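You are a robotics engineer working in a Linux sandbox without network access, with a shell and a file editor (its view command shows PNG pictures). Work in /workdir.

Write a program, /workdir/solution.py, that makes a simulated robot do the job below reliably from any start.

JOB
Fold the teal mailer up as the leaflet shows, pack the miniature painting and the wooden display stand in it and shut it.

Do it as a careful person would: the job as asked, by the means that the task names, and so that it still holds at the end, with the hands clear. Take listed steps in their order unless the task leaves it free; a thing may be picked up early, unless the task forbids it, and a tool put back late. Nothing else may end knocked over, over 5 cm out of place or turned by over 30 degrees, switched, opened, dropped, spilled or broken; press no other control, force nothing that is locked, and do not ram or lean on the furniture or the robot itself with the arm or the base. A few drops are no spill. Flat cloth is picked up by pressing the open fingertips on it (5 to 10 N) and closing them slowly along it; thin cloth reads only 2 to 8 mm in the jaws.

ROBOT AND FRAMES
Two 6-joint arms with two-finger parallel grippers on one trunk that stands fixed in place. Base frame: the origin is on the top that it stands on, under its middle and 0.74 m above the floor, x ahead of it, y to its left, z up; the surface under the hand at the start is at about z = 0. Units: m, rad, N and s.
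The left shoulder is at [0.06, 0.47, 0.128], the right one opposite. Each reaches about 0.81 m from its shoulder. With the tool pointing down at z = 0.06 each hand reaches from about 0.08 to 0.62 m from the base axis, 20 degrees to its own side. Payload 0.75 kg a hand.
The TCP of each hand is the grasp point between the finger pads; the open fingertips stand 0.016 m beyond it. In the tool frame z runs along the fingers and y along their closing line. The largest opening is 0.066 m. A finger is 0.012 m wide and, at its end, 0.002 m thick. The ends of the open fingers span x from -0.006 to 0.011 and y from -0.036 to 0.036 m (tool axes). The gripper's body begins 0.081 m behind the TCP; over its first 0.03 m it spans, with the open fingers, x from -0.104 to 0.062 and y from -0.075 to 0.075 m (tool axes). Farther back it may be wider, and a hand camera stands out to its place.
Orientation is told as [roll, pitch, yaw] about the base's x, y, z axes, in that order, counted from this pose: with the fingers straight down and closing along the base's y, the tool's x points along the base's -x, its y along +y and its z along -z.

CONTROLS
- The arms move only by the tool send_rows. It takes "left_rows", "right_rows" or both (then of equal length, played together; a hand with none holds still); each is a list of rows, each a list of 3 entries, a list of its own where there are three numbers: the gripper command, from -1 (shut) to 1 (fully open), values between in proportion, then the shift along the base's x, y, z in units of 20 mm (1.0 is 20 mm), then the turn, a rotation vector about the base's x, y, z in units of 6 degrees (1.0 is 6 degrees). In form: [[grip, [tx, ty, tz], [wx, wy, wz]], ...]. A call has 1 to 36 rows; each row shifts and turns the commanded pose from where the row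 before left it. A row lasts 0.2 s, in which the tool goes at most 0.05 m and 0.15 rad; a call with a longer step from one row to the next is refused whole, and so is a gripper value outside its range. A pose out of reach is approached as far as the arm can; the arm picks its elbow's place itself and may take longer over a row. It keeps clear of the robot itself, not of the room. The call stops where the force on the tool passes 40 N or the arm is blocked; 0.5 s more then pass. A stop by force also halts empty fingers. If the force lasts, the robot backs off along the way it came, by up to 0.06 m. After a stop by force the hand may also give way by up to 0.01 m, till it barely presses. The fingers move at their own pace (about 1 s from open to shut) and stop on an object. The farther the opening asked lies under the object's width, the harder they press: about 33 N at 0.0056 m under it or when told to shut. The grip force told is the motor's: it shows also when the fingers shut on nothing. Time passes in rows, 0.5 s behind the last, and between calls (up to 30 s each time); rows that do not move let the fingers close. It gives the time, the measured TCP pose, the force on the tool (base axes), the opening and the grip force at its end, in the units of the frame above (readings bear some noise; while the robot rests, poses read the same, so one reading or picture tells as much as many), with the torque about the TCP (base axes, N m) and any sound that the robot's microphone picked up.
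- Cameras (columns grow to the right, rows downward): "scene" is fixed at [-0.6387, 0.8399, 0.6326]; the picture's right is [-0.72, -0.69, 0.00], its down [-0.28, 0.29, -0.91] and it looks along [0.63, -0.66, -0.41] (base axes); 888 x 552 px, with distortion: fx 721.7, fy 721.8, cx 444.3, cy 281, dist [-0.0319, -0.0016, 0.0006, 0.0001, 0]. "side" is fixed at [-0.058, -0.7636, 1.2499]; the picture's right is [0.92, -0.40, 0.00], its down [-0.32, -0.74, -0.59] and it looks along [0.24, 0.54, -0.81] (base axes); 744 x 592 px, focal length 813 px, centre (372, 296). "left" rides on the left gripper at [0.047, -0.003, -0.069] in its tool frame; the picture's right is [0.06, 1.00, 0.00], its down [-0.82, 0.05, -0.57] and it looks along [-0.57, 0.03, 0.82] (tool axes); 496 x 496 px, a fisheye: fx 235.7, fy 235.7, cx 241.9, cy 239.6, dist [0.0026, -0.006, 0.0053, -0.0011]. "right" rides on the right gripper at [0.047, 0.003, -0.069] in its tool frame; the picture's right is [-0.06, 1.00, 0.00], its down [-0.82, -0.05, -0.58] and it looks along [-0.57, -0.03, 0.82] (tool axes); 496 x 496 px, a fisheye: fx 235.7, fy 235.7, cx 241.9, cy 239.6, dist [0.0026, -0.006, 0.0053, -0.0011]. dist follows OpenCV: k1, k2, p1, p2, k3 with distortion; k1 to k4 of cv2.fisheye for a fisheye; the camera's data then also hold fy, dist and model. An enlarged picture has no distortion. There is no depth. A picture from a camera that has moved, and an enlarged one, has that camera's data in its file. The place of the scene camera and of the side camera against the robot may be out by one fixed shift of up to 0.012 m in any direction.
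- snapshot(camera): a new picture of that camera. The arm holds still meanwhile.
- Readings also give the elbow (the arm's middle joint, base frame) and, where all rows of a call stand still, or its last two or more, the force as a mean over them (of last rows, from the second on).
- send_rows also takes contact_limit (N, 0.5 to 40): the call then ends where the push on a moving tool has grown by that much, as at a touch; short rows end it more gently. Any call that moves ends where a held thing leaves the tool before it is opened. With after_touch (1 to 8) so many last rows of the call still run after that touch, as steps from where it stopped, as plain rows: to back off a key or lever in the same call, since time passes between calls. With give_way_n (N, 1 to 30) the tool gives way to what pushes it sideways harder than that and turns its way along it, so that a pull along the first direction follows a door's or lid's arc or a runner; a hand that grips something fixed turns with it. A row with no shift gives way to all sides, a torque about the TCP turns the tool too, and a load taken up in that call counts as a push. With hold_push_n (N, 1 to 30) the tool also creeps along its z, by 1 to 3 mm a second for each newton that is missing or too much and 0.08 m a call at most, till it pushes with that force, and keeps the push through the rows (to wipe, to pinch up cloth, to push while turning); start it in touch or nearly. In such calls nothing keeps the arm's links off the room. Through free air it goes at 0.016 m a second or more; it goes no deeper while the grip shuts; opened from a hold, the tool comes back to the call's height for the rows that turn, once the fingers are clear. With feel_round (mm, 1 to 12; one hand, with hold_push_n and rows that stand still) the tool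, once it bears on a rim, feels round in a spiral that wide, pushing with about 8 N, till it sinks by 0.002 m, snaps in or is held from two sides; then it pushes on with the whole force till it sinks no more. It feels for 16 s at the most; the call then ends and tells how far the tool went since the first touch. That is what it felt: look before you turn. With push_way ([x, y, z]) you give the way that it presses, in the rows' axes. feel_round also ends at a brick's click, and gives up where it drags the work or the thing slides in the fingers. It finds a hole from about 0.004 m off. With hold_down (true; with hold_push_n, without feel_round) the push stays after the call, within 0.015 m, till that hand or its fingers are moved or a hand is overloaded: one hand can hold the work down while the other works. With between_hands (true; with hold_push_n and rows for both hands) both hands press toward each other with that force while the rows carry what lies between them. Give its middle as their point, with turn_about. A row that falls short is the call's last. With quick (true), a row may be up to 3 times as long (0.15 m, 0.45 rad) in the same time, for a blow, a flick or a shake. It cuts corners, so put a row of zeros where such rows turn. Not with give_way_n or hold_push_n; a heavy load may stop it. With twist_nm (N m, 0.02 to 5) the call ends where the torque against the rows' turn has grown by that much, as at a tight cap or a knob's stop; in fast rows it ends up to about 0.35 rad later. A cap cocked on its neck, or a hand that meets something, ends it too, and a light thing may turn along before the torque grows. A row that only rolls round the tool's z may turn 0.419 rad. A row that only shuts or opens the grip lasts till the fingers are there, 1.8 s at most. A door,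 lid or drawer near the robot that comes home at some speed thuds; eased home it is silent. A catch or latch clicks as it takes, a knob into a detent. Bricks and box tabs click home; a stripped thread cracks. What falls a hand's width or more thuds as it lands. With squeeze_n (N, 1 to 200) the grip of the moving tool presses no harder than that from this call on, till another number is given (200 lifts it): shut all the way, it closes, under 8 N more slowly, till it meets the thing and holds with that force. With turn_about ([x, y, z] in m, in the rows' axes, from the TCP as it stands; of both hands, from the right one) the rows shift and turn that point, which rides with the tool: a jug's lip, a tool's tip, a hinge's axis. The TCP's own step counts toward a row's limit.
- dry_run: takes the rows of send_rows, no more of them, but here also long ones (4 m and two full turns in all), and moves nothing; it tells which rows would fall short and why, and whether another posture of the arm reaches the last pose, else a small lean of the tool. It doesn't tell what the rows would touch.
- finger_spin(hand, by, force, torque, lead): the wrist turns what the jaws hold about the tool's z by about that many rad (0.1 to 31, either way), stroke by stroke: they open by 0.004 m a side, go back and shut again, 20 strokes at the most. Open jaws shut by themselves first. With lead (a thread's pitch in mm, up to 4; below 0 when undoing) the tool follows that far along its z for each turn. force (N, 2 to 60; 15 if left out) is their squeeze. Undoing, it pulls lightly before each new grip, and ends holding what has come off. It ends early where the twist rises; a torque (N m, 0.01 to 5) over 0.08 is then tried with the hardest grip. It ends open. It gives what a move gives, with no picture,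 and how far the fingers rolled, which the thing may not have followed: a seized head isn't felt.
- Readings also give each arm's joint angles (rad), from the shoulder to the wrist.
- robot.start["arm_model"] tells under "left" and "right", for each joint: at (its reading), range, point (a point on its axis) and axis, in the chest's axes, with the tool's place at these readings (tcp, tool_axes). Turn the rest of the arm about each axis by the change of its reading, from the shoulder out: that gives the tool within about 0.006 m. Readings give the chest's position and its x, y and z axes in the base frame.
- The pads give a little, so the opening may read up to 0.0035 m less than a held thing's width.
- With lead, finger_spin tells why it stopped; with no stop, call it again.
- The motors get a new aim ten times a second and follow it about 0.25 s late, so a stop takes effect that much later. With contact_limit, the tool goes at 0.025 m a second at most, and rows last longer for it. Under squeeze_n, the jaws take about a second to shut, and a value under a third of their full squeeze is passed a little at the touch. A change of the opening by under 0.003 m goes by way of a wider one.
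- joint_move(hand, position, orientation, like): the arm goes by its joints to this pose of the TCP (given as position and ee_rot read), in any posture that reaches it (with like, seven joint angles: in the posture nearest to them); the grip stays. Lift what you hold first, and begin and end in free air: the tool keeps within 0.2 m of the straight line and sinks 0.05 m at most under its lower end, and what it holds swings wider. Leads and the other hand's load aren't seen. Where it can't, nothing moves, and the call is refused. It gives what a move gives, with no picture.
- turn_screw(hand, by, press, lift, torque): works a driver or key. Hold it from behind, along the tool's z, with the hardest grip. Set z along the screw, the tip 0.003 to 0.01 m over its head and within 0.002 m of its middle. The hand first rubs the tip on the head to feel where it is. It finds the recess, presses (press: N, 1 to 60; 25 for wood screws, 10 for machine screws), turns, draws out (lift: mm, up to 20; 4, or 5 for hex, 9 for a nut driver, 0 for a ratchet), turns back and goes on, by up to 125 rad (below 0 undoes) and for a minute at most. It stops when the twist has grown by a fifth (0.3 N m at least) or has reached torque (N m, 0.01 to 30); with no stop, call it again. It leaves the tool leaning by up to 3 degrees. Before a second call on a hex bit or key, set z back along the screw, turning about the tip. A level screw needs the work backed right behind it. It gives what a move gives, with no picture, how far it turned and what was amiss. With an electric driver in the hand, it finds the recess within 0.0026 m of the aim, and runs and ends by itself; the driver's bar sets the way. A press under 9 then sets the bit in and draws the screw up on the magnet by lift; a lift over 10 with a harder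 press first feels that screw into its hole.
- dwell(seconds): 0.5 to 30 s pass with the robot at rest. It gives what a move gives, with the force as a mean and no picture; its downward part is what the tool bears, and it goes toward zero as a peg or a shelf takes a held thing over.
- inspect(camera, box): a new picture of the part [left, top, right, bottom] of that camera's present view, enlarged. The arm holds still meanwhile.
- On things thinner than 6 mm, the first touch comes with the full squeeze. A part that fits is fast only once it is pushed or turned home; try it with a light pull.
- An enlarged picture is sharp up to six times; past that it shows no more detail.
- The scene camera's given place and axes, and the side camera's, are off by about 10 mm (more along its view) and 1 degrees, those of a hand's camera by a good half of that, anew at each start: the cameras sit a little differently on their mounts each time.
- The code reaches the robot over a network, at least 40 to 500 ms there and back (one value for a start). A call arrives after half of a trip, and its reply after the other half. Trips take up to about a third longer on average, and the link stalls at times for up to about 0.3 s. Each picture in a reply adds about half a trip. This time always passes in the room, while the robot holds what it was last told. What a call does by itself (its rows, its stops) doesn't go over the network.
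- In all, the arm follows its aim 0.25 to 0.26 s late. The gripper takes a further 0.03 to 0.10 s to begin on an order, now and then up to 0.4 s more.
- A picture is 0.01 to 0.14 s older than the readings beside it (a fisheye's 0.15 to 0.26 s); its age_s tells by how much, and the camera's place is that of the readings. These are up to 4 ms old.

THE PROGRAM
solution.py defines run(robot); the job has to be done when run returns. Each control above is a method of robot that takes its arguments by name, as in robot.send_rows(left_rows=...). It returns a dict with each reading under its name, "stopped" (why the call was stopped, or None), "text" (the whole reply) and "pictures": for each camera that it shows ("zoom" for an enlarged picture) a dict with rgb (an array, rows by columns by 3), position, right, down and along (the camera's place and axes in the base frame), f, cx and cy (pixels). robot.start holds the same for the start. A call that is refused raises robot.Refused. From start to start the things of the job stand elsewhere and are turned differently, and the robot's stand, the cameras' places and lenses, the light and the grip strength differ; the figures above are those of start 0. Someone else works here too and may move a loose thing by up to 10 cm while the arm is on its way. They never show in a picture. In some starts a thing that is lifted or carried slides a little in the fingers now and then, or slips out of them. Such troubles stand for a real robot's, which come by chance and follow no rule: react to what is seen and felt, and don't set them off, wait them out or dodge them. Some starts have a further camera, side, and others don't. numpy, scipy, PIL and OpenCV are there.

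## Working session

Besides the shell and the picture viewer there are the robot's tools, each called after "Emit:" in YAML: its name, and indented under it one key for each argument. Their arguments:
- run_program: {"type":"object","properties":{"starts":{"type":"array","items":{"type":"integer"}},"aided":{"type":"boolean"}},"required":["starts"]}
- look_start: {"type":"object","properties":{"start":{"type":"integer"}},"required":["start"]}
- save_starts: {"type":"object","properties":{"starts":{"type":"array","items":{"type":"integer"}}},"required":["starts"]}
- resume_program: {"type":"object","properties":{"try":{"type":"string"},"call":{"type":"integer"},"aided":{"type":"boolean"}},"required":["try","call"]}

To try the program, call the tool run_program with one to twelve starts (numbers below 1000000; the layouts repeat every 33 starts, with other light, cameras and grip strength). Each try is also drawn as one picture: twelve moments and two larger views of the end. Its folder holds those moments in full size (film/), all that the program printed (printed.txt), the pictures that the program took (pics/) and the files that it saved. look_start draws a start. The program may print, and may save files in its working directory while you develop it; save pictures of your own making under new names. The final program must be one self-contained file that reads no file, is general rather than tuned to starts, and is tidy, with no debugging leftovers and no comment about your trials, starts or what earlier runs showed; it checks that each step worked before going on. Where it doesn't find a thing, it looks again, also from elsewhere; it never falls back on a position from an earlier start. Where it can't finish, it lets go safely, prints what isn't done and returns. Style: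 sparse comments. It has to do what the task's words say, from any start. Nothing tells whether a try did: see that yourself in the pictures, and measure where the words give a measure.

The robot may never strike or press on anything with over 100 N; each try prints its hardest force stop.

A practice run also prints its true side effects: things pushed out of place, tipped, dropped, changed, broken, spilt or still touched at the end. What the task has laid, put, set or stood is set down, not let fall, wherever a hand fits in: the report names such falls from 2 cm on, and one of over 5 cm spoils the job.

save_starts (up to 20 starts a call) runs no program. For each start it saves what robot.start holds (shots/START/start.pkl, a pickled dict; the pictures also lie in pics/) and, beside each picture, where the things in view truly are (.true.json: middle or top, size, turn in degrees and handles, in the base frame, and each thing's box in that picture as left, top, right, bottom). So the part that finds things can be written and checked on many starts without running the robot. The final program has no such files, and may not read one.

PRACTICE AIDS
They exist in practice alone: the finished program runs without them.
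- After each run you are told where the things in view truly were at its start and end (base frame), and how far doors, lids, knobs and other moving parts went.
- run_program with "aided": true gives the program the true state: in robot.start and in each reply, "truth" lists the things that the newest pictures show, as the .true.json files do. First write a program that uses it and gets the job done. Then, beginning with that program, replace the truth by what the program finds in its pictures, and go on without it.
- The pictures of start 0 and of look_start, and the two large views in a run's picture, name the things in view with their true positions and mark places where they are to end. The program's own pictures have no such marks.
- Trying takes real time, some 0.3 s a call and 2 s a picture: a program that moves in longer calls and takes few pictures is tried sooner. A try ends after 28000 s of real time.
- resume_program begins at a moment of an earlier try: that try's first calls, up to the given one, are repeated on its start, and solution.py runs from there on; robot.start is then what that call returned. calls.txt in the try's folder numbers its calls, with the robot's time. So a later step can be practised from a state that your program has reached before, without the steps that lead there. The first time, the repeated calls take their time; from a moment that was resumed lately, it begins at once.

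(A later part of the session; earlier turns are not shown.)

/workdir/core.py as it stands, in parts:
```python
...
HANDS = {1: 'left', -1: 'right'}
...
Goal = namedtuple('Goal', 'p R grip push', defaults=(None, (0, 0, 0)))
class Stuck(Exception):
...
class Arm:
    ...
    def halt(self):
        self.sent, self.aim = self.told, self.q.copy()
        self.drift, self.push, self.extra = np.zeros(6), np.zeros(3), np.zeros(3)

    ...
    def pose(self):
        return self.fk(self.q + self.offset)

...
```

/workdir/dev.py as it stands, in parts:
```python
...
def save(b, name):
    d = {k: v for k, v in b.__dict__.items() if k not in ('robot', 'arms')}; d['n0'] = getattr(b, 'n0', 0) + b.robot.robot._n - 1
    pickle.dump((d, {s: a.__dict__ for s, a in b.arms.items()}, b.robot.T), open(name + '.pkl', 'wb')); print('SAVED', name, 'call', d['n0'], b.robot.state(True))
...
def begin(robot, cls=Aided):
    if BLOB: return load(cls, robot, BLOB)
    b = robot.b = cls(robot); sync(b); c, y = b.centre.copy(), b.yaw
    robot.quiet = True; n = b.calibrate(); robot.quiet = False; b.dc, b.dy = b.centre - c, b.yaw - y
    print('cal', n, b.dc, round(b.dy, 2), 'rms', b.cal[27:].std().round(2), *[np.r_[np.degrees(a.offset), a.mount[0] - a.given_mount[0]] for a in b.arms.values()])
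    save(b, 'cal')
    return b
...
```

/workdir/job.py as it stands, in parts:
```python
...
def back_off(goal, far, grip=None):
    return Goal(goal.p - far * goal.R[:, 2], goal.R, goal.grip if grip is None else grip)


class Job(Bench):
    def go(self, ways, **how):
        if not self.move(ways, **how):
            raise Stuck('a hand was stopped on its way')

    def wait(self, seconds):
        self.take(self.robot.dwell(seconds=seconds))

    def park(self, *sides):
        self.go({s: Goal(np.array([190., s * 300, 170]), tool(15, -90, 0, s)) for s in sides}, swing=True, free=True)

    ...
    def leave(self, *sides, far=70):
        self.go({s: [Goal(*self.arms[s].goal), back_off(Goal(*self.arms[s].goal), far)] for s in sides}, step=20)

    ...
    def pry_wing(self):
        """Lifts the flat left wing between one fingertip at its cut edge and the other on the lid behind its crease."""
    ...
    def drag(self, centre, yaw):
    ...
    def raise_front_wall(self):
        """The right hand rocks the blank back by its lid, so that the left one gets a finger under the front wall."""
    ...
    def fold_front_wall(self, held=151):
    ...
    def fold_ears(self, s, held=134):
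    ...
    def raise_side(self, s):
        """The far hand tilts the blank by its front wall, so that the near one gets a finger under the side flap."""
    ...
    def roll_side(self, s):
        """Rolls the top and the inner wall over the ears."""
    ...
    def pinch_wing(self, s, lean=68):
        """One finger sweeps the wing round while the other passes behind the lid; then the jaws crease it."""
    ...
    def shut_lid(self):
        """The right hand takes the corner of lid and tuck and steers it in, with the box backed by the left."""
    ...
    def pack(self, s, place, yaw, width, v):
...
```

```bash
cd /workdir && cat job.py
```

```text
from core import *

U, V = np.eye(3)[:2]
KEPT = 0.57


def back_off(goal, far, grip=None):
    return Goal(goal.p - far * goal.R[:, 2], goal.R, goal.grip if grip is None else grip)


class Job(Bench):
    def go(self, ways, **how):
        if not self.move(ways, **how):
            raise Stuck('a hand was stopped on its way')

    def wait(self, seconds):
        self.take(self.robot.dwell(seconds=seconds))

    def park(self, *sides):
        self.go({s: Goal(np.array([190., s * 300, 170]), tool(15, -90, 0, s)) for s in sides}, swing=True, free=True)

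    def shifted(self, goal, *by):
        return goal._replace(p=goal.p + rz(self.yaw) @ by)

    def approach(self, goals, far=70, near=8, via=(0, 0, 0)):
        self.go({s: self.shifted(back_off(g, far), *via) for s, g in goals.items()}, swing=True, free=True)
        self.go({s: back_off(g, near) for s, g in goals.items()}, step=20, free=True)

    def leave(self, *sides, far=70):
        self.go({s: [Goal(*self.arms[s].goal), back_off(Goal(*self.arms[s].goal), far)] for s in sides}, step=20)

    def press(self, goals, force):
        """Feels at what height the fingers bear and pushes down from there, well short of the robot's force stop."""
        self.go({s: [g, g._replace(push=-min(force, 12) * UP)] for s, g in goals.items()}, step=4)
        goals = {s: g._replace(p=g.p + UP * (self.arms[s].pose[0] - g.p)[2], push=-force * UP) for s, g in goals.items()}
        self.go(goals)
        over = {s: self.arms[s].force[2] - 27 for s in goals if self.arms[s].force[2] > 30}
        if over:
            self.go({s: goals[s]._replace(push=(f - force) * UP) for s, f in over.items()})

    def hold(self, places, force=22):
        """Presses the base down with shut fingers; places: side -> (u, v, R)."""
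        goals = {s: self.at((u, v, 3 + 5.5 * abs(R[2, 0]) + 2.5 * abs(R[2, 1])), R, grip=-1) for s, (u, v, R) in places.items()}
        self.approach(goals)
        self.press(goals, force)

    def on(self, name, angles, u, v, R, force=0, width=0, off=0):
        """The goal that has a fingertip push on the outer face of a panel."""
        Q, t = fold({**self.angles, **angles})[name][:2]
        n = Q[:, 2]
        off += 5.5 * abs(n @ R[:, 0]) + (0 if width else 2.5 * abs(n @ R[:, 1]))
        return self.at(Q @ (u, v, -off) + t, R, finger(R, -n, width), width / 33 - 1, force * n)

    def pry_wing(self):
        """Lifts the flat left wing between one fingertip at its cut edge and the other on the lid behind its crease."""
        arm, width, pivot = self.arms[1], 58, np.array([205, 91, 3.5])

        def goal(tilt, push=0, out=0, grip=None):
            R = axes(V * sn(tilt) - UP * cs(tilt), -U)
            p = pivot + out * V + UP * max(0, -width * sn(tilt) - 3)
            return self.at(p, R, finger(R, -V, width), grip, -push * UP)
        self.approach({1: goal(-5.5, 0, 7, width / 33 - 1)}, 50, 5)
        idle = arm.moment
        self.go({1: [goal(-5.5, 0, 7), goal(-5.5, 6, 7)]}, step=3)
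        pivot[2] += (arm.pose[0] - arm.goal[0])[2]
        self.go({1: [goal(-5.5, 0, 7), goal(-5.5, 1)]}, step=3)
        self.go({1: goal(-5, 20)})
        for tilt in np.arange(-4.4, 1, 0.6):
            self.go({1: goal(tilt, 21)})
            if (arm.moment - idle) @ rz(self.yaw) @ U < -0.35:
                break
        self.go({1: goal(tilt, 21, grip=45 / 33 - 1)}, squeeze_n=13)
        width = arm.width + 3
        self.go({1: [goal(a, 21) for a in np.linspace(tilt + 3, 43, 8)]}, step=3)
        self.wait(2)
        free = goal(43, grip=1)
        self.go({1: [free] * 3}, squeeze_n=200)
        self.go({1: Goal(free.p + 50 * UP, goal(20).R)}, step=12)
        self.angles['wing', 1] = 22

    def swing_lid(self, held, seconds):
        """Takes the left wing between the fingers and swings the lid and the back wall up by it."""
        wing, start = ('wing', 1), self.angles.get('back', 0)

        def goal(back, flap, r, force=0):
            R = rv([0, np.radians(6 - 0.47 * back), 0]) @ tool(46, -112, 90)
            return self.on(wing, {'back': back, wing: flap}, 205, 97 + r, R, force, 24 + back / 8)
        self.approach({1: goal(start, 10, 62)}, near=0)
        self.go({1: [goal(start, 18, 42), goal(start, 30, 28, 1)]
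                 + [goal(a, 36, 25, 2 + a / 60) for a in np.linspace(start + 5, held + 2, 8)]}, step=8)
        self.wait(seconds)
        self.angles['back'] = end = KEPT * held - 5
        self.go({1: [goal(a, 20, 30) for a in np.linspace(held, end, 4)] + [goal(end, 10, 70)]}, step=12)
        self.leave(1)

    def lift_lid(self):
        self.hold({-1: (max(-25, 140 - self.centre[0]), 0, tool(8, 90, 0))}, 17)
        self.swing_lid(72, 3)
        self.leave(-1)
        self.park(1, -1)

    def drag(self, centre, yaw):
        places = {s: (0, s * 88, tool(10, -90, 90, s)) for s in HANDS}
        self.hold(places, 6)
        heights = {s: self.arms[s].goal[0][2] for s in HANDS}
        stages = int(max(np.linalg.norm(centre - self.centre), 1.5 * abs(yaw - self.yaw)) / 15) + 2
        for *self.centre, self.yaw in np.linspace([*self.centre, self.yaw], [*centre, yaw], stages)[1:]:
            for s in HANDS:
                heights[s] += np.clip((self.arms[s].force[2] - 10) / 8, -0.5, 3)
            self.go({s: self.at((u, v, heights[s]), R, push=-6 * UP) for s, (u, v, R) in places.items()}, step=6)
        self.centre = np.array(centre)
        self.leave(1, -1)
        self.park(1, -1)

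    def fold_back_wall(self, held=132):
        self.hold({-1: (-46, -19, tool(48, 23, -94))}, 25)
        self.swing_lid(held, 8)
        self.leave(-1)
        self.park(1, -1)

    def raise_front_wall(self):
        """The right hand rocks the blank back by its lid, so that the left one gets a finger under the front wall."""
        def lid(rock, off=0):
            return self.on('lid', {'back': self.angles['back'] - rock}, 215, -25, tool(40, 40, 90), off=off)

        def wall(a, r, z=0):
            R = tool(46, -48, 90)
            return self.at((-66.5 - r * cs(a), 72, r * sn(a) + z), R, finger(R, -U, 40), 40 / 33 - 1)
        self.go({-1: back_off(lid(0, 8), 40), 1: wall(0, 78, 50)}, swing=True, free=True)
        self.go({-1: lid(0, 8), 1: wall(0, 78, 5)}, step=20, free=True)
        self.go({-1: [lid(a) for a in (0, 4, 8, 11)]}, step=6)
        self.go({1: wall(0, 48, 5)}, step=10)
        self.go({-1: [lid(5), lid(0), lid(0, 25)]}, step=6)
        self.hold({-1: (-36, -35, tool(17, 80, 105))}, 18)
        self.go({1: [wall(a, 50) for a in np.linspace(15, 65, 5)]}, step=6)
        self.wait(2)
        self.go({1: [wall(40, 50), wall(22, 52), wall(18, 85)]}, step=12)
        self.angles['front'] = 32
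        self.leave(1, -1, far=50)

    def fold_front_wall(self, held=151):
        self.hold({-1: (24, -30, tool(17, 80, 105))})

        def goal(a, force, r=54):
            k = np.clip((a - 90) / 60, 0, 1)
            return self.on('front', {'front': a}, -66.5 - r, 68, tool(50 - 20 * k, -45 - 15 * k, 8 - 12 * k), force)
        start = self.angles['front']
        self.approach({1: goal(7, 0, 85)}, 50, 0)
        self.go({1: [goal(8, 0, 58)] + [goal(a, min(9, 2 + (a - start) / 8)) for a in np.linspace(start, 133, 10)]}, step=7)
        self.go({1: [goal(a, 9 + (a - 133) * 0.7) for a in np.linspace(133, held, 4)]}, step=4)
        self.settle({1: goal(held, 20)})
        self.wait(8)
        self.angles['front'] = KEPT * held
        self.go({1: [goal(a, max(0, (a - KEPT * held) / 5)) for a in np.linspace(held, KEPT * held - 10, 5)]}, step=10)
        self.leave(1, -1)
        self.park(1, -1)

    def fold_ears(self, s, held=134):
        self.hold({-s: (-5, -10 * s, tool(16, 90, 90, s))}, 20)
        for name, end, poses in ((('backear', s), 1, [(53, -103, 5), (54, -78, 20)]), (('frontear', s), -1, [(41, -90, 5), (40, -100, 5)])):
            def goal(a, force, off=0):
                R = tool(*np.add(poses[0], np.subtract(poses[1], poses[0]) * max(a, 0) / 140), s)
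                return self.on(name, {name: a}, end * 102, s * 155, R, force, off=off)
            start = self.angles.get(name, 0)
            self.approach({s: goal(start, 0, 12)}, near=0)
            self.go({s: [goal(a, min(2.5, (a - start) / 15)) for a in np.linspace(start, held, 10)]}, step=9)
            self.settle({s: goal(held, 2.5)})
            self.wait(6)
            self.angles[name] = KEPT * held
            self.go({s: [goal(a, 0) for a in np.linspace(held, KEPT * held - 15, 4)]}, step=12)
            self.leave(s, far=80)
        self.leave(-s)
        self.park(1, -1)

    def let_go(self, s, grip=0.1, far=75):
        p, R = self.arms[s].goal
        self.go({s: [Goal(p, R, grip)] * 3 + [back_off(Goal(p, R), far)]}, step=20)

    def across(self, name, angles, u, v, R, grip, push=0):
        """The goal that has the fingertips on both faces of a panel, with the tool as near to R as that allows."""
        Q, t = fold({**self.angles, **angles})[name][:2]
        n = Q[:, 2]
        R = axes(R[:, 2] - n * (n @ R[:, 2]), R[:, 0] - n * (n @ R[:, 0]))
        return self.at(Q @ (u, v, HALF) + t, R, grip=grip, push=-push * UP)

    def raise_side(self, s):
        """The far hand tilts the blank by its front wall, so that the near one gets a finger under the side flap."""
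        def wall(a, grip, push=0):
            return self.across('front', {'front': a}, -112, -35 * s, tool(14, 90, 0, s), grip, push)

        def flap(a, r, z=0):
            R = tool(46, -90 + a / 9, 90, s)
            return self.at((-25, s * (108.3 + r * cs(a)), r * sn(a) + z), R, finger(R, s * V, 40), 40 / 33 - 1)
        front = self.angles['front']
        self.go({-s: back_off(wall(front, 0), 50), s: flap(0, 148, 50)}, swing=True, free=True)
        self.go({-s: wall(front, 0), s: flap(0, 148, 5)}, step=20, free=True)
        self.go({-s: wall(front, -1)})
        self.go({-s: self.shifted(wall(front, -1), 0, 0, 28)}, step=10)
        self.go({s: flap(0, 119, 5)}, step=10)
        self.go({-s: [wall(front, -1), wall(88, -1, 18)]}, step=8)
        self.go({s: [flap(a, 116) for a in np.linspace(15, 88, 6)]}, step=9)
        self.wait(4)
        self.go({s: [flap(70, 116), flap(45, 116), flap(33, 116), flap(28, 160)]}, step=14)
        self.let_go(-s)
        self.angles.update({'front': 86, ('outer', s): 44})
        self.park(1, -1)

    def straddle(self, s, outer, top, inner, r, lean, force=0, gap=0, off=0):
        """One fingertip on the inner wall's outer face, r from its crease, and the other outside the outer wall."""
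        Q, t = fold({('outer', s): outer, ('top', s): top, ('inner', s): inner})['inner', s][:2]
        p, R = Q @ (0, s * (178 + r), -off - 1) + t, rv([0, -0.22, 0]) @ tool(lean, -90, -90, s)
        width = np.clip((110 + gap + 58 * cs(outer) - s * p[1]) / cs(lean), 0, 62)
        return self.at(p, R, finger(R, -s * V, width + 4 * (top + inner < 85)), width / 33 - 1, force * Q[:, 2])

    def hold_front(self, side):
        """Takes the front wall between the fingers, upright, and presses the box down by it."""
        def wall(a, grip):
            return self.across('front', {'front': a}, -112, 62 * side, tool(36, -90, 0, side), grip)
        self.approach({side: wall(self.angles['front'], 0)}, 60, 0)
        self.go({side: wall(self.angles['front'], -1)})
        self.press({side: wall(88, -1)}, 20)

    def roll_side(self, s):
        """Rolls the top and the inner wall over the ears."""
        def roll(*way):
            self.go({s: [self.straddle(s, *w) for w in way]}, step=6)

        def push(a):
            R = rv([0, -0.22, 0]) @ tool(21, -90, -90, s)
            return self.at((0, s * (111 + 63 * cs(a)), 63 * sn(a) - 4 - (a - outer) / 6), R, finger(R, s * V, 52), 52 / 33 - 1)
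        outer, top, inner = (self.angles.get((name, s), 0) for name in ('outer', 'top', 'inner'))
        self.hold_front(-s)
        if top + inner < 60:
            self.approach({s: self.straddle(s, outer - 4, top, inner, 58, 16, 0, 60, 22)}, 10, 0, (0, 20 * s, 0))
            roll((outer, top, inner, 56, 16, 1, 60, 4), (60, top + 3, inner + 3, 52, 16, 2, 60, 2), (78, top + 5, inner + 5, 46, 16, 2, 60),
                 (89, top + 10, 9, 40, 16, 3, 60), (90, max(36, top + 15), 13, 38, 16, 4, 20))
            roll((90, 60, 12, 37, 16, 3, 4))
        else:
            self.approach({s: push(outer - 6)}, 50, 0)
            self.go({s: [push(a) for a in np.linspace(outer, 90, 5)]}, step=6)
        roll((90, 85, 12, 35, 13, 3))
        roll((90, 104, 12, 34, 8, 3))
        self.wait(4)
        roll((90, 102, 30, 38, 3, 3), (90, 100, 45, 46, 0, 2))
        roll((90, 99, 58, 54, 0, 2))
        self.lock_side(s)
        self.let_go(-s)
        self.park(1, -1)

    def lock_side(self, s):
        """Pinches the inner wall's foot over the slots and eases off, so that its tabs drop in."""
        def pinch(width, z=14, down=0):
            R = rv([0, -0.22, 0]) @ tool(0, -90, -90, s)
            return self.at((0, s * (110 - max(width, 10) / 2), z), R, grip=width / 33 - 1, push=-down * UP)
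        self.go({s: [pinch(w) for w in (26, 22, 18, 14, 10, 5, 0, 0, 0)]})
        self.go({s: [pinch(6.5)] * 3 + [pinch(6.5, 13, 20)] * 3})
        self.go({s: [pinch(7.5, 13, 10), pinch(9.6, 13), pinch(9.6, 13), pinch(13), pinch(13)]})
        self.let_go(s, -0.1, 80)

    def along(self, name, angles, u, v, way, camera, grip):
        """The goal that takes a panel with the tool in its plane; way and camera are given on the flat blank."""
        Q, t = fold({**self.angles, **angles})[name][:2]
        return self.at(Q @ (u, v, HALF) + t, Q @ axes(way, camera), grip=grip)

    def bend_wings(self, held=94, lean=50):
        """Both hands turn a wing each, so that their twists on the lid cancel."""
        def goals(share, grip, end=held):
            return {s: self.along(('wing', s), {('wing', s): start[s] + (end - start[s]) * share}, 208, s * 120,
                                  (-cs(lean), -s * sn(lean), 0), -U, grip) for s in HANDS}

        def turn(shares):
            self.go({s: [goals(k, -1)[s] for k in shares] for s in HANDS}, step=8)
        start = {s: self.angles.get(('wing', s), 0) for s in HANDS}
        self.approach(goals(0, 0.3), 75, 0)
        self.go(goals(0, -1))
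        turn(np.linspace(0, 1, 9))
        self.wait(3)
        turn(np.linspace(1, 0.55, 4))
        self.go({s: [Goal(*self.arms[s].goal, 0.3)] * 3 for s in HANDS})
        self.leave(1, -1)
        self.angles.update({('wing', s): KEPT * held for s in HANDS})
        self.park(1, -1)

    def pinch_wing(self, s, lean=68):
        """One finger sweeps the wing round while the other passes behind the lid; then the jaws crease it."""
        Q, t = fold(self.angles)['lid'][:2]

        def goals(*way):
            return [self.at(Q @ (208, s * v, width / 2 - 3) + t, Q @ axes((-cs(lean), -s * sn(lean), 0), -U), grip=width / 33 - 1)
                    for v, width in way]
        self.hold_front(-s)
        self.approach({s: goals((140, 37))[0]}, 40, 0)
        self.go({s: goals((120, 37), (98, 43), (78, 37), (68, 28), (66, 18))}, step=7)
        self.go({s: goals(*[(66, 9)] * 6, *[(66, w) for w in (20, 32, 44, 56, 66, 66, 66)])})
        self.go({s: goals((165, 66))}, step=15)
        self.angles['wing', s] = 92
        self.let_go(-s)
        self.park(1, -1)

    def bend_tuck(self, held=105, lean=32):
        def goal(a, grip=-1):
            return self.along('tuck', {'tuck': a}, 281, -66, (-cs(lean), sn(lean), 0), -U, grip)
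        start = self.angles.get('tuck', 0)
        self.hold_front(1)
        self.approach({-1: goal(start, 0.3)}, 65, 0)
        self.go({-1: goal(start)})
        self.go({-1: [goal(a) for a in np.linspace(start, held, 9)]}, step=8)
        self.wait(2)
        self.go({-1: [goal(a) for a in np.linspace(held, 0.54 * held, 4)]}, step=8)
        self.angles['tuck'] = 0.54 * held
        self.let_go(-1, 0.3)
        self.let_go(1)
        self.park(1, -1)

    def corner(self, lid, tuck, r, pitch, gap=0, off=0, force=0):
        """One fingertip on the tuck, r from its crease, and the other over the lid."""
        placed = fold({**self.angles, 'lid': lid, 'tuck': tuck})
        (Q, t), (L, l) = placed['tuck'][:2], placed['lid'][:2]
        p, R = Q @ (259.1 + r, 10, -off - 1) + t, rv([0, -np.radians(pitch), 0]) @ tool(25, -90, 0, -1)
        across = R[:, 1] * np.sign(R[0, 1])
        width = np.clip(((p - l) @ L[:, 2] + 1 + gap) / max(0.05, -across @ L[:, 2]), 0, 66)
        return self.at(p, R, finger(R, -U, width), width / 33 - 1, force * Q[:, 2])

    def shut_lid(self):
        """The right hand takes the corner of lid and tuck and steers it in, with the box backed by the left."""
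        def steer(*way):
            self.go({-1: [self.corner(*w) for w in way]}, step=6)
        stop = self.at((76.5, 58, 42), tool(65, -132, 20), grip=-1)
        self.approach({1: stop}, 60, 0, (10, 0, 0))
        tuck = self.angles['tuck']
        self.approach({-1: self.corner(0, tuck, 42, -20, 12, 8)}, 50, 0)
        steer((0, tuck, 42, -20, 10), (6, 80, 42, -20, 6, 0, 2))
        self.angles['back'] = 89
        steer((12, 98, 42, -18, 3, 0, 3), (25, 106, 42, -10, 1, 0, 4))
        steer((40, 108, 42, 3, 0, 0, 4), (55, 110, 41, 17, 0, 0, 4))
        steer((66, 110, 40, 26, 0, 0, 4))
        steer((73, 108, 36, 26, 0, 0, 4))
        steer((79, 104, 22, 18, 0, 0, 3))
        steer((85, 97, 8, 7, 0, 2, 1))

    def pack(self, s, place, yaw, width, v):
        arm = self.arms[s]
        grasps = [Goal(np.array([*place, 4.]), rz(a) @ tool(12, 0, 180), 1) for a in (yaw, yaw + 180)]
        grasp = max(grasps, key=lambda g: -abs(arm.posture(g.p, g.R)[5]))
        self.go({s: grasp._replace(p=grasp.p + 110 * UP)}, swing=True, free=True)
        self.go({s: grasp._replace(p=grasp.p + 25 * UP)}, step=20, free=True)
        self.move({s: grasp}, step=8)
        self.move({s: Goal(*arm.goal, -1)})
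        self.carrying = True

        def over(v, z, grip=None):
            return self.at((0, v, z), tool(12, 0, 180), grip=grip)
        self.go({s: grasp._replace(p=grasp.p + 45 * UP, grip=-1)}, step=15)
        stage = over(s * 310, 55)
        self.go({s: Goal(stage.p, grasp.R)}, step=30)
        self.go({s: stage}, swing=True, free=True)
        self.go({s: [over(s * 200, 55), over(s * 160, 85), over(v, 85), over(v, 20)]}, step=20, free=True)
        self.go({s: [over(v, 7), over(v, 7)._replace(push=-3 * UP)]}, step=4)
        self.carrying = False
        self.go({s: [over(v, 7, min(1, (width + 12) / 33 - 1))] * 4}, step=20)
        self.go({s: [over(v, 100), over(s * 220, 120)]}, step=25)
        self.park(s)
```

```bash
cd /workdir && cat t28.py && cat dev.py && cat mk.py && cat last.sh && cat vis.py
```

```text
def main(robot):
    b = begin(robot); robot.quiet = True
    def look(n): robot.snapshot(camera='scene'); b.look(); save(b, n)
    def step(name, act, done, loud=False):
        for k in range(3):
            robot.quiet = not (loud or k)
            try: act()
            except Stuck as e:
                print('STUCK', name, e)
                for a in b.arms.values(): a.halt()
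                b.go({s: [Goal(*a.goal, min(1, a.grip + 0.6))] * 3 + [back_off(Goal(*a.goal), 60)] for s, a in b.arms.items() if a.pose[0][2] < 150 or abs(a.pose[0][1]) < 250}); b.park(1, -1)
            robot.quiet = True; look(name)
            if done(b.angles): return
        raise Stuck(name)
    b.park(1, -1)
    step('lid', b.lift_lid, lambda A: A['back'] > 18)
    step('drag', lambda: b.drag(np.array([240, 22, 0.]), 0), lambda A: True)
    step('back', b.fold_back_wall, lambda A: A['back'] > 60)
    step('pry', lambda: (b.pry(1, 'front', 70, 22, V), b.park(1)), lambda A: A['front'] > 12, True)
    step('front', lambda: b.fold_front_wall(152), lambda A: A['front'] > 78)
    for s in (1, -1): step('ears%d' % s, lambda: b.fold_ears(s), lambda A: min(A['frontear', s], A['backear', s]) > 73)
    for s in (1, -1):
        step('raised%d' % s, lambda: b.raise_side(s), lambda A: A['outer', s] > 30)
        step('locked%d' % s, lambda: b.roll_side(s), lambda A: A['top', s] > 70 and A['top', s] + A['inner', s] > 174)
    for s, n, w in ((1, 'miniature painting', 55), (-1, 'wooden display stand', 40)):
        t = robot.T[n]; step('pack%d' % s, lambda: b.pack(s, np.array(t['centre'][:2]) * 1000, t['yaw'], w, 35 * s), lambda A: True, s > 0); print(robot.T[n]['centre'], robot.T[n]['yaw'])
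    step('wings', b.bend_wings, lambda A: min(A['wing', s] for s in HANDS) > 40)
    step('tuck', b.bend_tuck, lambda A: A['tuck'] > 40)
    step('pinch', b.pinch_wings, lambda A: min(A['wing', s] for s in HANDS) > 85, True)
    robot.quiet = False
    b.shut_lid(); b.wait(3); b.leave(-1); b.wait(3); robot.snapshot(camera='scene')
import sys, pickle
np.set_printoptions(precision=1, suppress=True, linewidth=200)
SH = {'front wall': 'front', 'back wall': 'back', 'lid': 'lid', 'tuck flap': 'tuck'}
for _s, _n in HANDS.items():
    for _a, _b in {'front ear': 'frontear', 'back ear': 'backear', 'outer wall': 'outer', 'wall top': 'top', 'inner wall': 'inner', 'lid wing': 'wing'}.items():
        SH[_n + ' ' + _a] = (_b, _s)
def short(k):
    return {'front': 'F', 'back': 'B', 'lid': 'Lid', 'tuck': 'T'}[k] if isinstance(k, str) else 'lr'[k[1] < 0] + {'frontear': 'fe', 'backear': 'be', 'outer': 'o', 'top': 't', 'inner': 'i', 'wing': 'w'}[k[0]]
class Spy:
    def __init__(s, robot):
        s.robot, s.start, s.Refused, s.T, s.last, s.b, s.quiet = robot, robot.start, robot.Refused, {}, {}, None, False
        s.note(robot.start); s.mom = 0
    def note(s, r):
        s.T.update({t['name']: t for t in r.get('truth', [])}); s.time = r.get('time')
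    def angles(s):
        return {v: s.T['teal mailer ' + k]['now'] for k, v in SH.items() if 'teal mailer ' + k in s.T}
    def state(s, full=False):
        m = s.T.get('teal mailer'); A = s.angles()
        now = {short(k): round(a) for k, a in A.items()}
        if m: now['M'] = f"{m['centre'][0]*1000:.0f},{m['centre'][1]*1000:.0f},{m['centre'][2]*1000:.0f},{(m['yaw']+270)%360-180:.0f},t{m['tilt']}"
        out = ' '.join(f'{k}={v}' for k, v in now.items() if v != (0 if full else s.last.get(k, 0))); s.last = now
        return out
    def __getattr__(s, name):
        def call(**k):
            r = getattr(s.robot, name)(**k); s.note(r)
            if name == 'send_rows' and (not s.quiet or r['stopped'] or max(np.linalg.norm(r[h + '_force']) for h in HANDS.values()) > 31 or 'out of reach' in r['text'] or 'heard' in r['text']):
                b = s.b; out = ''
                for side, h in HANDS.items():
                    if h + '_rows' in k:
                        a = b.arms[side]; a.read(r); M = rz(b.yaw)
                        out += f" {h[0].upper()}{b.local(*a.pose)[0].round().astype(int)} e{((a.pose[0]-a.goal[0])@M).round().astype(int)} F{(a.force@M).round().astype(int)} w{a.width:.1f}{(a.moment@M*100).round().astype(int) if getattr(s, 'mom', 0) else ''}".replace('  ', ' ').replace('[ ', '[').replace('  ', ' ')
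                snd = [l for l in r['text'].split('\n') if 'heard' in l.lower() or 'short' in l.lower()]
                print(f"{s.robot._n - 1}{out} {s.state()}", (r['stopped'] or '')[:75], *[l[:150] for l in snd])
            elif not s.quiet:
                st = s.state()
                if st: print(s.robot._n - 1, name, st)
            return r
        return call
def sync(b, pose=True):
    m = b.robot.T['teal mailer']; b.angles = b.robot.angles()
    if pose: b.centre = np.array([*m['centre'][:2], 0]) * 1000 + getattr(b, 'dc', 0); b.yaw = (m['yaw'] + 270) % 360 - 180 + getattr(b, 'dy', 0)
def save(b, name):
    d = {k: v for k, v in b.__dict__.items() if k not in ('robot', 'arms')}; d['n0'] = getattr(b, 'n0', 0) + b.robot.robot._n - 1
    pickle.dump((d, {s: a.__dict__ for s, a in b.arms.items()}, b.robot.T), open(name + '.pkl', 'wb')); print('SAVED', name, 'call', d['n0'], b.robot.state(True))
def load(cls, robot, blob):
    import base64
    d, arms, T = pickle.loads(base64.b64decode(blob)); b = cls.__new__(cls); b.__dict__.update(d); b.robot = robot; b.arms = {}; robot.b = b
    robot.T = {**T, **robot.T}; b.n0 = N0; b.carrying = False
    for s, a in arms.items():
        b.arms[s] = Arm.__new__(Arm); b.arms[s].push = np.zeros(3); b.arms[s].extra = np.zeros(3); b.arms[s].__dict__.update(a)
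    return b
class Aided(Job):
    def look(b, *a, **k): sync(b)
def begin(robot, cls=Aided):
    if BLOB: return load(cls, robot, BLOB)
    b = robot.b = cls(robot); sync(b); c, y = b.centre.copy(), b.yaw
    robot.quiet = True; n = b.calibrate(); robot.quiet = False; b.dc, b.dy = b.centre - c, b.yaw - y
    print('cal', n, b.dc, round(b.dy, 2), 'rms', b.cal[27:].std().round(2), *[np.r_[np.degrees(a.offset), a.mount[0] - a.given_mount[0]] for a in b.arms.values()])
    save(b, 'cal')
    return b
def run(robot):
    so = sys.stdout; sys.stdout = open('log.txt', 'w')
    try: main(Spy(robot))
    except Exception:
        import traceback; print(*traceback.format_exc().split('\n')[-8:], sep='\n')
    finally: sys.stdout.close(); sys.stdout = so
def say(b):
    x = [l for l in b.said.split('\n') if not re.match(r'(left|right|chest|time)', l)]
    if x: print('  SAID', x)
import sys,re,base64,os
parts=[f for f in ('vis.py','tips.py','core.py','job.py') if os.path.exists(f)]+['dev.py',sys.argv[1]]
src=''.join(re.sub(r'(?m)^from (vis|tips|core|job) import \*\n','',open(f).read())+'\n' for f in parts)
blob=base64.b64encode(open(sys.argv[2],'rb').read()).decode() if len(sys.argv)>2 else ''
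open('solution.py','w').write(src+f'BLOB={blob!r}\nN0={sys.argv[3] if blob else 0}\n')
compile(src,'s','exec')
D=$(ls -d runs/* | tail -1); cut -c1-${1:-150} $D/log.txt
import cv2
import numpy as np
from scipy.ndimage import map_coordinates
from scipy.spatial.transform import Rotation

UP = np.array([0., 0, 1])


def rv(v):
    return Rotation.from_rotvec(v).as_matrix()


def lg(R):
    return Rotation.from_matrix(R).as_rotvec()


def unit(v):
    v = np.asarray(v, float)
    return v / np.linalg.norm(v)


def sn(d):
    return np.sin(np.radians(d))


def cs(d):
    return np.cos(np.radians(d))


def rz(d):
    return rv(UP * np.radians(d))


def die_line():
    """name: (parent, hinge point, way away from the hinge, outline) in mm; u runs to the lid, v to the left."""
    def both(half):
        return half + [(u, -v) for u, v in half[::-1]]

    def ends(half):
        return half + [(-u, v) for u, v in half[::-1]]
    notch = [(-130 + 10 * sn(a), 10 * cs(a)) for a in (0, 25, 50, 75)]
    corner = [(293.5 + 22 * sn(a), 70.5 + 22 * cs(a)) for a in (0, 22.5, 45, 67.5, 90)]
    slots = [(66.5, 108.3), (-66.5, 108.3)]
    P = {'base': (None, (0, 0), (1, 0), both(slots)),
         'front': ('base', (-66.5, 0), (-1, 0), both([(-66.5, 105), (-130, 105)] + notch)),
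         'back': ('base', (66.5, 0), (1, 0), both([(66.5, 105), (129.5, 105)])),
         'lid': ('back', (129.5, 0), (1, 0), both([(129.5, 97), (259.1, 97)])),
         'tuck': ('lid', (259.1, 0), (1, 0), both([(259.1, 92.5)] + corner))}
    ear = [(69, 105), (69, 163), (72.6, 168), (111, 168), (124.2, 143.5), (126.5, 105)]
    wing = [(131.7, 97), (133, 105), (137, 114), (145.2, 124), (158, 133.9), (171, 141.8), (187, 151),
            (233.3, 151), (252, 97)]
    for s in (1, -1):
        side = {'frontear': ('front', 105, [(-u, v) for u, v in ear]), 'backear': ('back', 105, ear),
                'wing': ('lid', 97, wing), 'outer': ('base', 108.3, ends([(67.5, 108.3), (67.5, 171.3)])),
                'top': (('outer', s), 171.3, ends([(63.5, 171.3), (63.5, 178)])),
                'inner': (('top', s), 178, ends([(63.5, 178), (60.5, 240)]))}
        for name, (parent, v0, outline) in side.items():
            P[name, s] = (parent, (0, s * v0), (0, s), [(u, s * v) for u, v in outline])
    return P


PANELS = die_line()
SLOTS = [[(a * 21, b * 100), (a * 48.5, b * 100), (a * 48.5, b * 104.5), (a * 21, b * 104.5)]
         for a in (1, -1) for b in (1, -1)]
HALF = 1.5


def inside(poly, pts):
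    a = np.asarray(poly, float)
    b = np.roll(a, -1, 0)
    x, y = pts[:, :1], pts[:, 1:2]
    cross = (a[:, 1] > y) != (b[:, 1] > y)
    at = a[:, 0] + (y - a[:, 1]) * (b[:, 0] - a[:, 0]) / (b[:, 1] - a[:, 1] + 1e-12)
    return (cross & (x < at)).sum(1) % 2 == 1


def cut_edges():
    """Points on each panel's cut edges, with the direction that leads off the panel."""
    out = {}
    for name, (parent, _, _, outline) in PANELS.items():
        joined = [P[3] for n, P in PANELS.items() if n == parent or P[0] == name]
        pts, off = [], []
        for loop in [outline] + (SLOTS if name == 'base' else []):
            for a, b in zip(np.array(loop, float), np.roll(loop, -1, 0)):
                L = np.linalg.norm(b - a)
                if L < 3.9:
                    continue
                n = max(1, int(L / 4))
                p = a + (b - a) * ((np.arange(n) + 0.5) / n)[:, None]
                d = np.array([b[1] - a[1], a[0] - b[0]]) / L
                if inside(loop, p[:1] + 0.2 * d)[0] == (loop is outline):
                    d = -d
                free = ~np.any([inside(j, p + 0.3 * d) for j in joined], 0)
                pts += list(p[free])
                off += [d] * free.sum()
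        out[name] = (np.c_[pts, np.full(len(pts), HALF)], np.c_[off, np.zeros(len(off))])
    return out


EDGES = cut_edges()


def fold(angles):
    """Each panel's placement (R, t) and its hinge (point, axis) in the mailer's frame."""
    out = {}
    for name, (parent, at, way, _) in PANELS.items():
        R, t = out[parent][:2] if parent else (np.eye(3), np.zeros(3))
        at, axis = np.array([*at, HALF]), np.cross([*way, 0], UP)
        Q = R @ rv(axis * np.radians(angles.get(name, 0)))
        out[name] = (Q, R @ at + t - Q @ at, R @ at + t, R @ axis)
    return out


def chain(name):
    return [name] + chain(PANELS[name][0]) if name else []


class View:
    def __init__(self, pic):
        self.pic = pic
        self.R = Rotation.from_matrix(np.array([pic['right'], pic['down'], pic['along']]).T).as_matrix()
        self.p = 1000 * np.array(pic['position'], float)
        self.f = np.array([pic['f'], pic.get('fy', pic['f'])])
        self.c = np.array([pic['cx'], pic['cy']])
        self.k = np.zeros(5) if pic.get('dist') is None else np.array(pic['dist'], float)
        self.fisheye = pic.get('model') == 'fisheye'
        self.rgb = cv2.GaussianBlur(pic['rgb'].astype(np.float32), (0, 0), 0.6)
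        r, g, b = np.moveaxis(self.rgb, 2, 0)
        self.light = self.rgb.max(2)
        pale = (self.rgb.min(2) > 0.62 * self.light) & (self.light > 90) & (g < 1.25 * r)
        self.white = np.median(self.rgb[pale] / g[pale, None], 0) if pale.sum() > 500 else np.ones(3)
        self.teal = g - r / self.white[0]
        self.card = (self.teal > 0.25 * self.light + 3) & (b < 1.7 * g * self.white[2])
        dark = ((self.light < 75) & ~self.card).astype(np.uint8)
        self.robot = cv2.dilate(cv2.morphologyEx(dark, cv2.MORPH_OPEN, np.ones((9, 9))), np.ones((7, 7))) > 0

    def project(self, X):
        k = self.k
        if self.fisheye:
            r = np.hypot(X[:, 0], X[:, 1]) + 1e-9
            th = np.arctan2(r, X[:, 2])
            xy = X[:, :2] * (th * np.polyval([*k[3::-1], 1], th ** 2) / r)[:, None]
        else:
            xy = X[:, :2] / np.maximum(X[:, 2:], 1)
            xy = xy * np.polyval([k[1], k[0], 1], np.minimum((xy ** 2).sum(1), 2))[:, None]
        return xy * self.f + self.c

    def rays(self, px):
        xy = (np.asarray(px, float) - self.c) / self.f
        d = np.linalg.norm(xy, axis=1) + 1e-9
        r = d.copy()
        for _ in range(6):
            r = d / np.polyval([*self.k[(3 if self.fisheye else 1)::-1], 1], r ** 2)
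        th = r if self.fisheye else np.arctan(r)
        return np.c_[xy * (np.sin(th) / d)[:, None], np.cos(th)]

    def sample(self, image, px):
        return map_coordinates(image, [px[..., 1], px[..., 0]], order=1, mode='constant', output=np.float32)


def hits(placed, eye, X):
    """For the sight lines from the eye through X: where (as a share of the way) each meets each panel."""
    out = np.full((len(placed), len(X)), np.inf)
    for i, (name, (R, t, _, _)) in enumerate(placed.items()):
        e, x = (eye - t) @ R, (X - t) @ R
        s = (HALF + HALF * np.sign(e[2] - HALF) - e[2]) / (x[:, 2] - e[2] + 1e-9)
        hit = (s > 0) & inside(PANELS[name][3], (e + (x - e) * s[:, None])[:, :2])
        out[i, hit] = s[hit]
    return out


def visible_edges(view, R, p, placed):
    """The cut edges that the camera (R, p in the mailer's frame) should see as the end of a teal face."""
    flat, X, off, owner, faces = [], [], [], [], []
    for i, (name, (Q, t, _, _)) in enumerate(placed.items()):
        pts, d = EDGES[name]
        e = (p - t) @ Q
        q = pts + UP * HALF * np.sign(e[2] - HALF)
        sight = (e - q) / np.linalg.norm(e - q, axis=1)[:, None]
        keep = np.abs(sight[:, 2]) > 0.15
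        flat += [q[keep]]
        X += [q[keep] @ Q.T + t]
        off += [d[keep] @ Q.T]
        faces += [(sight * d).sum(1)[keep]]
        owner += [i] * keep.sum()
    flat, X, off, faces, owner = *map(np.concatenate, (flat, X, off, faces)), np.array(owner)
    dist = np.linalg.norm(X - p, axis=1)
    inner, outer = hits(placed, p, X - 2 * off), hits(placed, p, X + 3 * off)
    inner[owner, np.arange(len(X))] = outer[owner, np.arange(len(X))] = np.inf
    keep = (np.minimum(inner.min(0), outer.min(0)) > 1 - 1 / dist) & (((X - p) @ R)[:, 2] > 0.3 * dist)
    keep &= np.isinf(outer.min(0)) | (faces * 3 * view.f[0] / dist > 1.2)
    along = np.cross(np.array([Q[:, 2] for Q, *_ in placed.values()])[owner], off)
    return flat[keep], owner[keep], off[keep], along[keep]


def find_edges(view, px, normal, reach):
    """Along each normal: how far off the teal face ends, and whether such an end was found."""
    s = np.arange(-reach - 3, reach + 3.1, 0.5)
    at = px[:, None] + normal[:, None] * s[:, None]
    teal, light = view.sample(view.teal, at), view.sample(view.light, at)
    drop = teal[:, :-4] - teal[:, 4:]
    face = np.roll(teal > 0.25 * light + 3, 1, 1)[:, :-4]
    good = face & (drop > 0.2 * teal[:, :-4] + 2)
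    good &= view.sample(view.robot, at)[:, 2:-2] == 0
    good[:, 1:-1] &= (drop[:, 1:-1] >= drop[:, :-2]) & (drop[:, 1:-1] >= drop[:, 2:])
    good[:, [0, -1]] = False
    s = s[2:-2]
    j = np.clip(np.where(good, np.minimum(drop, 25) / (1 + (2 * s / reach) ** 2), 0).argmax(1), 1, len(s) - 2)
    i = np.arange(len(px))
    a, b, c = drop[i, j - 1], drop[i, j], drop[i, j + 1]
    return s[j] + 0.25 * np.clip((a - c) / np.minimum(a - 2 * b + c, -1e-6), -1, 1), good[i, j]


def fit(view, R, p, angles, spread, shift=6., turn=3., reaches=(24, 16, 10, 6, 4, 3), dbg=None):
    """Fits the camera's pose in the mailer's frame and the hinges named in spread to one picture."""
    names, free = list(PANELS), list(spread)
    moves = np.array([[h in chain(n) for h in free] for n in names], float).reshape(len(names), -1)
    prior = np.diag(1 / np.r_[[shift] * 3, [np.radians(turn)] * 3, np.radians(list(spread.values()))] ** 2)
    x, angles = np.zeros(6 + len(free)), dict(angles)

    def edge_points():
        return np.einsum('nij,nj->ni', np.array([P[0] for P in placed.values()])[owner], flat) + \
            np.array([P[1] for P in placed.values()])[owner]
    placed = fold(angles)
    for reach in reaches:
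        flat, owner, off, along = visible_edges(view, R, p, placed)
        X = edge_points()
        px = view.project((X - p) @ R)
        tangent = view.project((X + along - p) @ R) - px
        normal = tangent[:, ::-1] * [1, -1] / (np.linalg.norm(tangent, axis=1)[:, None] + 1e-9)
        normal *= np.sign(((view.project((X + off - p) @ R) - px) * normal).sum(1))[:, None]
        shown = (view.sample(view.robot, px) == 0) & (view.sample(view.light, px) > 0)
        d, found = find_edges(view, px, normal, reach)
        target, found = (px * normal).sum(1) + d, found & shown
        for _ in range(4):
            X = edge_points()
            C = (X - p) @ R
            now = view.project(C)
            miss = target - (now * normal).sum(1)
            G = np.stack([((view.project(C + 0.1 * e) - now) * normal).sum(1) / 0.1 for e in np.eye(3)], 1) @ R.T
            J = np.c_[-G, np.cross(G, X - p), moves[owner] * np.array(
                [(np.cross(placed[h][3], X - placed[h][2]) * G).sum(1) for h in free]).reshape(len(free), len(X)).T]
            scale = max(0.6, reach / 5)
            w = found / (1 + (miss / scale) ** 2) / (2.5 * scale) ** 2
            H = J.T @ (J * w[:, None]) + prior
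            step = np.linalg.solve(H, J.T @ (w * miss) - prior @ x)
            x += step
            R, p = rv(step[3:6]) @ R, p + step[:3]
            for h, a in zip(free, step[6:]):
                angles[h] = angles.get(h, 0) + np.degrees(a)
            placed = fold(angles)
    match = found & (np.abs(miss) < 1.2)
    if dbg is not None:
        dbg.update(px=now, match=match, shown=shown, found=found, miss=miss, flat=flat, owner=owner, normal=normal, G=G, off=off)
    cov = np.linalg.inv(H)
    return dict(R=R, p=p, angles=angles, matched=match.sum(), shown=shown.sum(), cov=cov,
                sigma=dict(zip(free, np.degrees(np.sqrt(np.diag(cov)[6:])))))
```

```bash
cd /workdir && cat > t30.py <<'EOF'
def main(robot):
    b = begin(robot); robot.quiet = True
    def look(n): robot.snapshot(camera='scene'); b.look(); save(b, n)
    def step(name, act, done, loud=False):
        for k in range(3):
            robot.quiet = not (loud or k)
            try: act()
            except Stuck as e:
                print('STUCK', name, e)
                for a in b.arms.values(): a.halt()
                b.go({s: [Goal(*a.goal, min(1, a.grip + 0.6))] * 3 + [back_off(Goal(*a.goal), 60)] for s, a in b.arms.items() if a.pose[0][2] < 150 or abs(a.pose[0][1]) < 250}); b.park(1, -1)
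            robot.quiet = True; look(name)
            if done(b.angles): return
        raise Stuck(name)
    b.park(1, -1)
    step('pry', lambda: (b.pry_wing(), b.park(1)), lambda A: A['wing', 1] > 14)
    step('lid', b.lift_lid, lambda A: A['back'] > 18)
    step('drag', lambda: b.drag(np.array([242, 5, 0.]), -5), lambda A: True)
    step('back', b.fold_back_wall, lambda A: A['back'] > 60)
    step('rfront', lambda: (b.raise_front_wall(), b.park(1, -1)), lambda A: A['front'] > 12, True)
    step('front', lambda: b.fold_front_wall(), lambda A: A['front'] > 78)
    for s in (1, -1): step('ears%d' % s, lambda: b.fold_ears(s), lambda A: min(A['frontear', s], A['backear', s]) > 73)
    for s in (1, -1):
        step('raised%d' % s, lambda: b.raise_side(s), lambda A: A['outer', s] > 30)
        step('locked%d' % s, lambda: b.roll_side(s), lambda A: A['top', s] > 70 and A['top', s] + A['inner', s] > 174, True)
    for s, n, w in ((1, 'miniature painting', 55), (-1, 'wooden display stand', 40)):
        t = robot.T[n]; step('pack%d' % s, lambda: b.pack(s, np.array(t['centre'][:2]) * 1000, t['yaw'], w, 35 * s), lambda A: True); print(robot.T[n]['centre'], robot.T[n]['yaw'])
    step('wings', b.bend_wings, lambda A: min(A['wing', s] for s in HANDS) > 40)
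    step('tuck', b.bend_tuck, lambda A: A['tuck'] > 40)
    for s in (-1, 1): step('pinch%d' % s, lambda: b.pinch_wing(s), lambda A: A['wing', s] > 85)
    robot.quiet = False
    b.shut_lid(); b.wait(3); robot.snapshot(camera='scene'); b.leave(-1); b.wait(3); robot.snapshot(camera='scene')
    b.leave(1); b.park(1, -1); b.wait(5); look('end')
EOF
python3 mk.py t30.py
```

```text
(no output)
```

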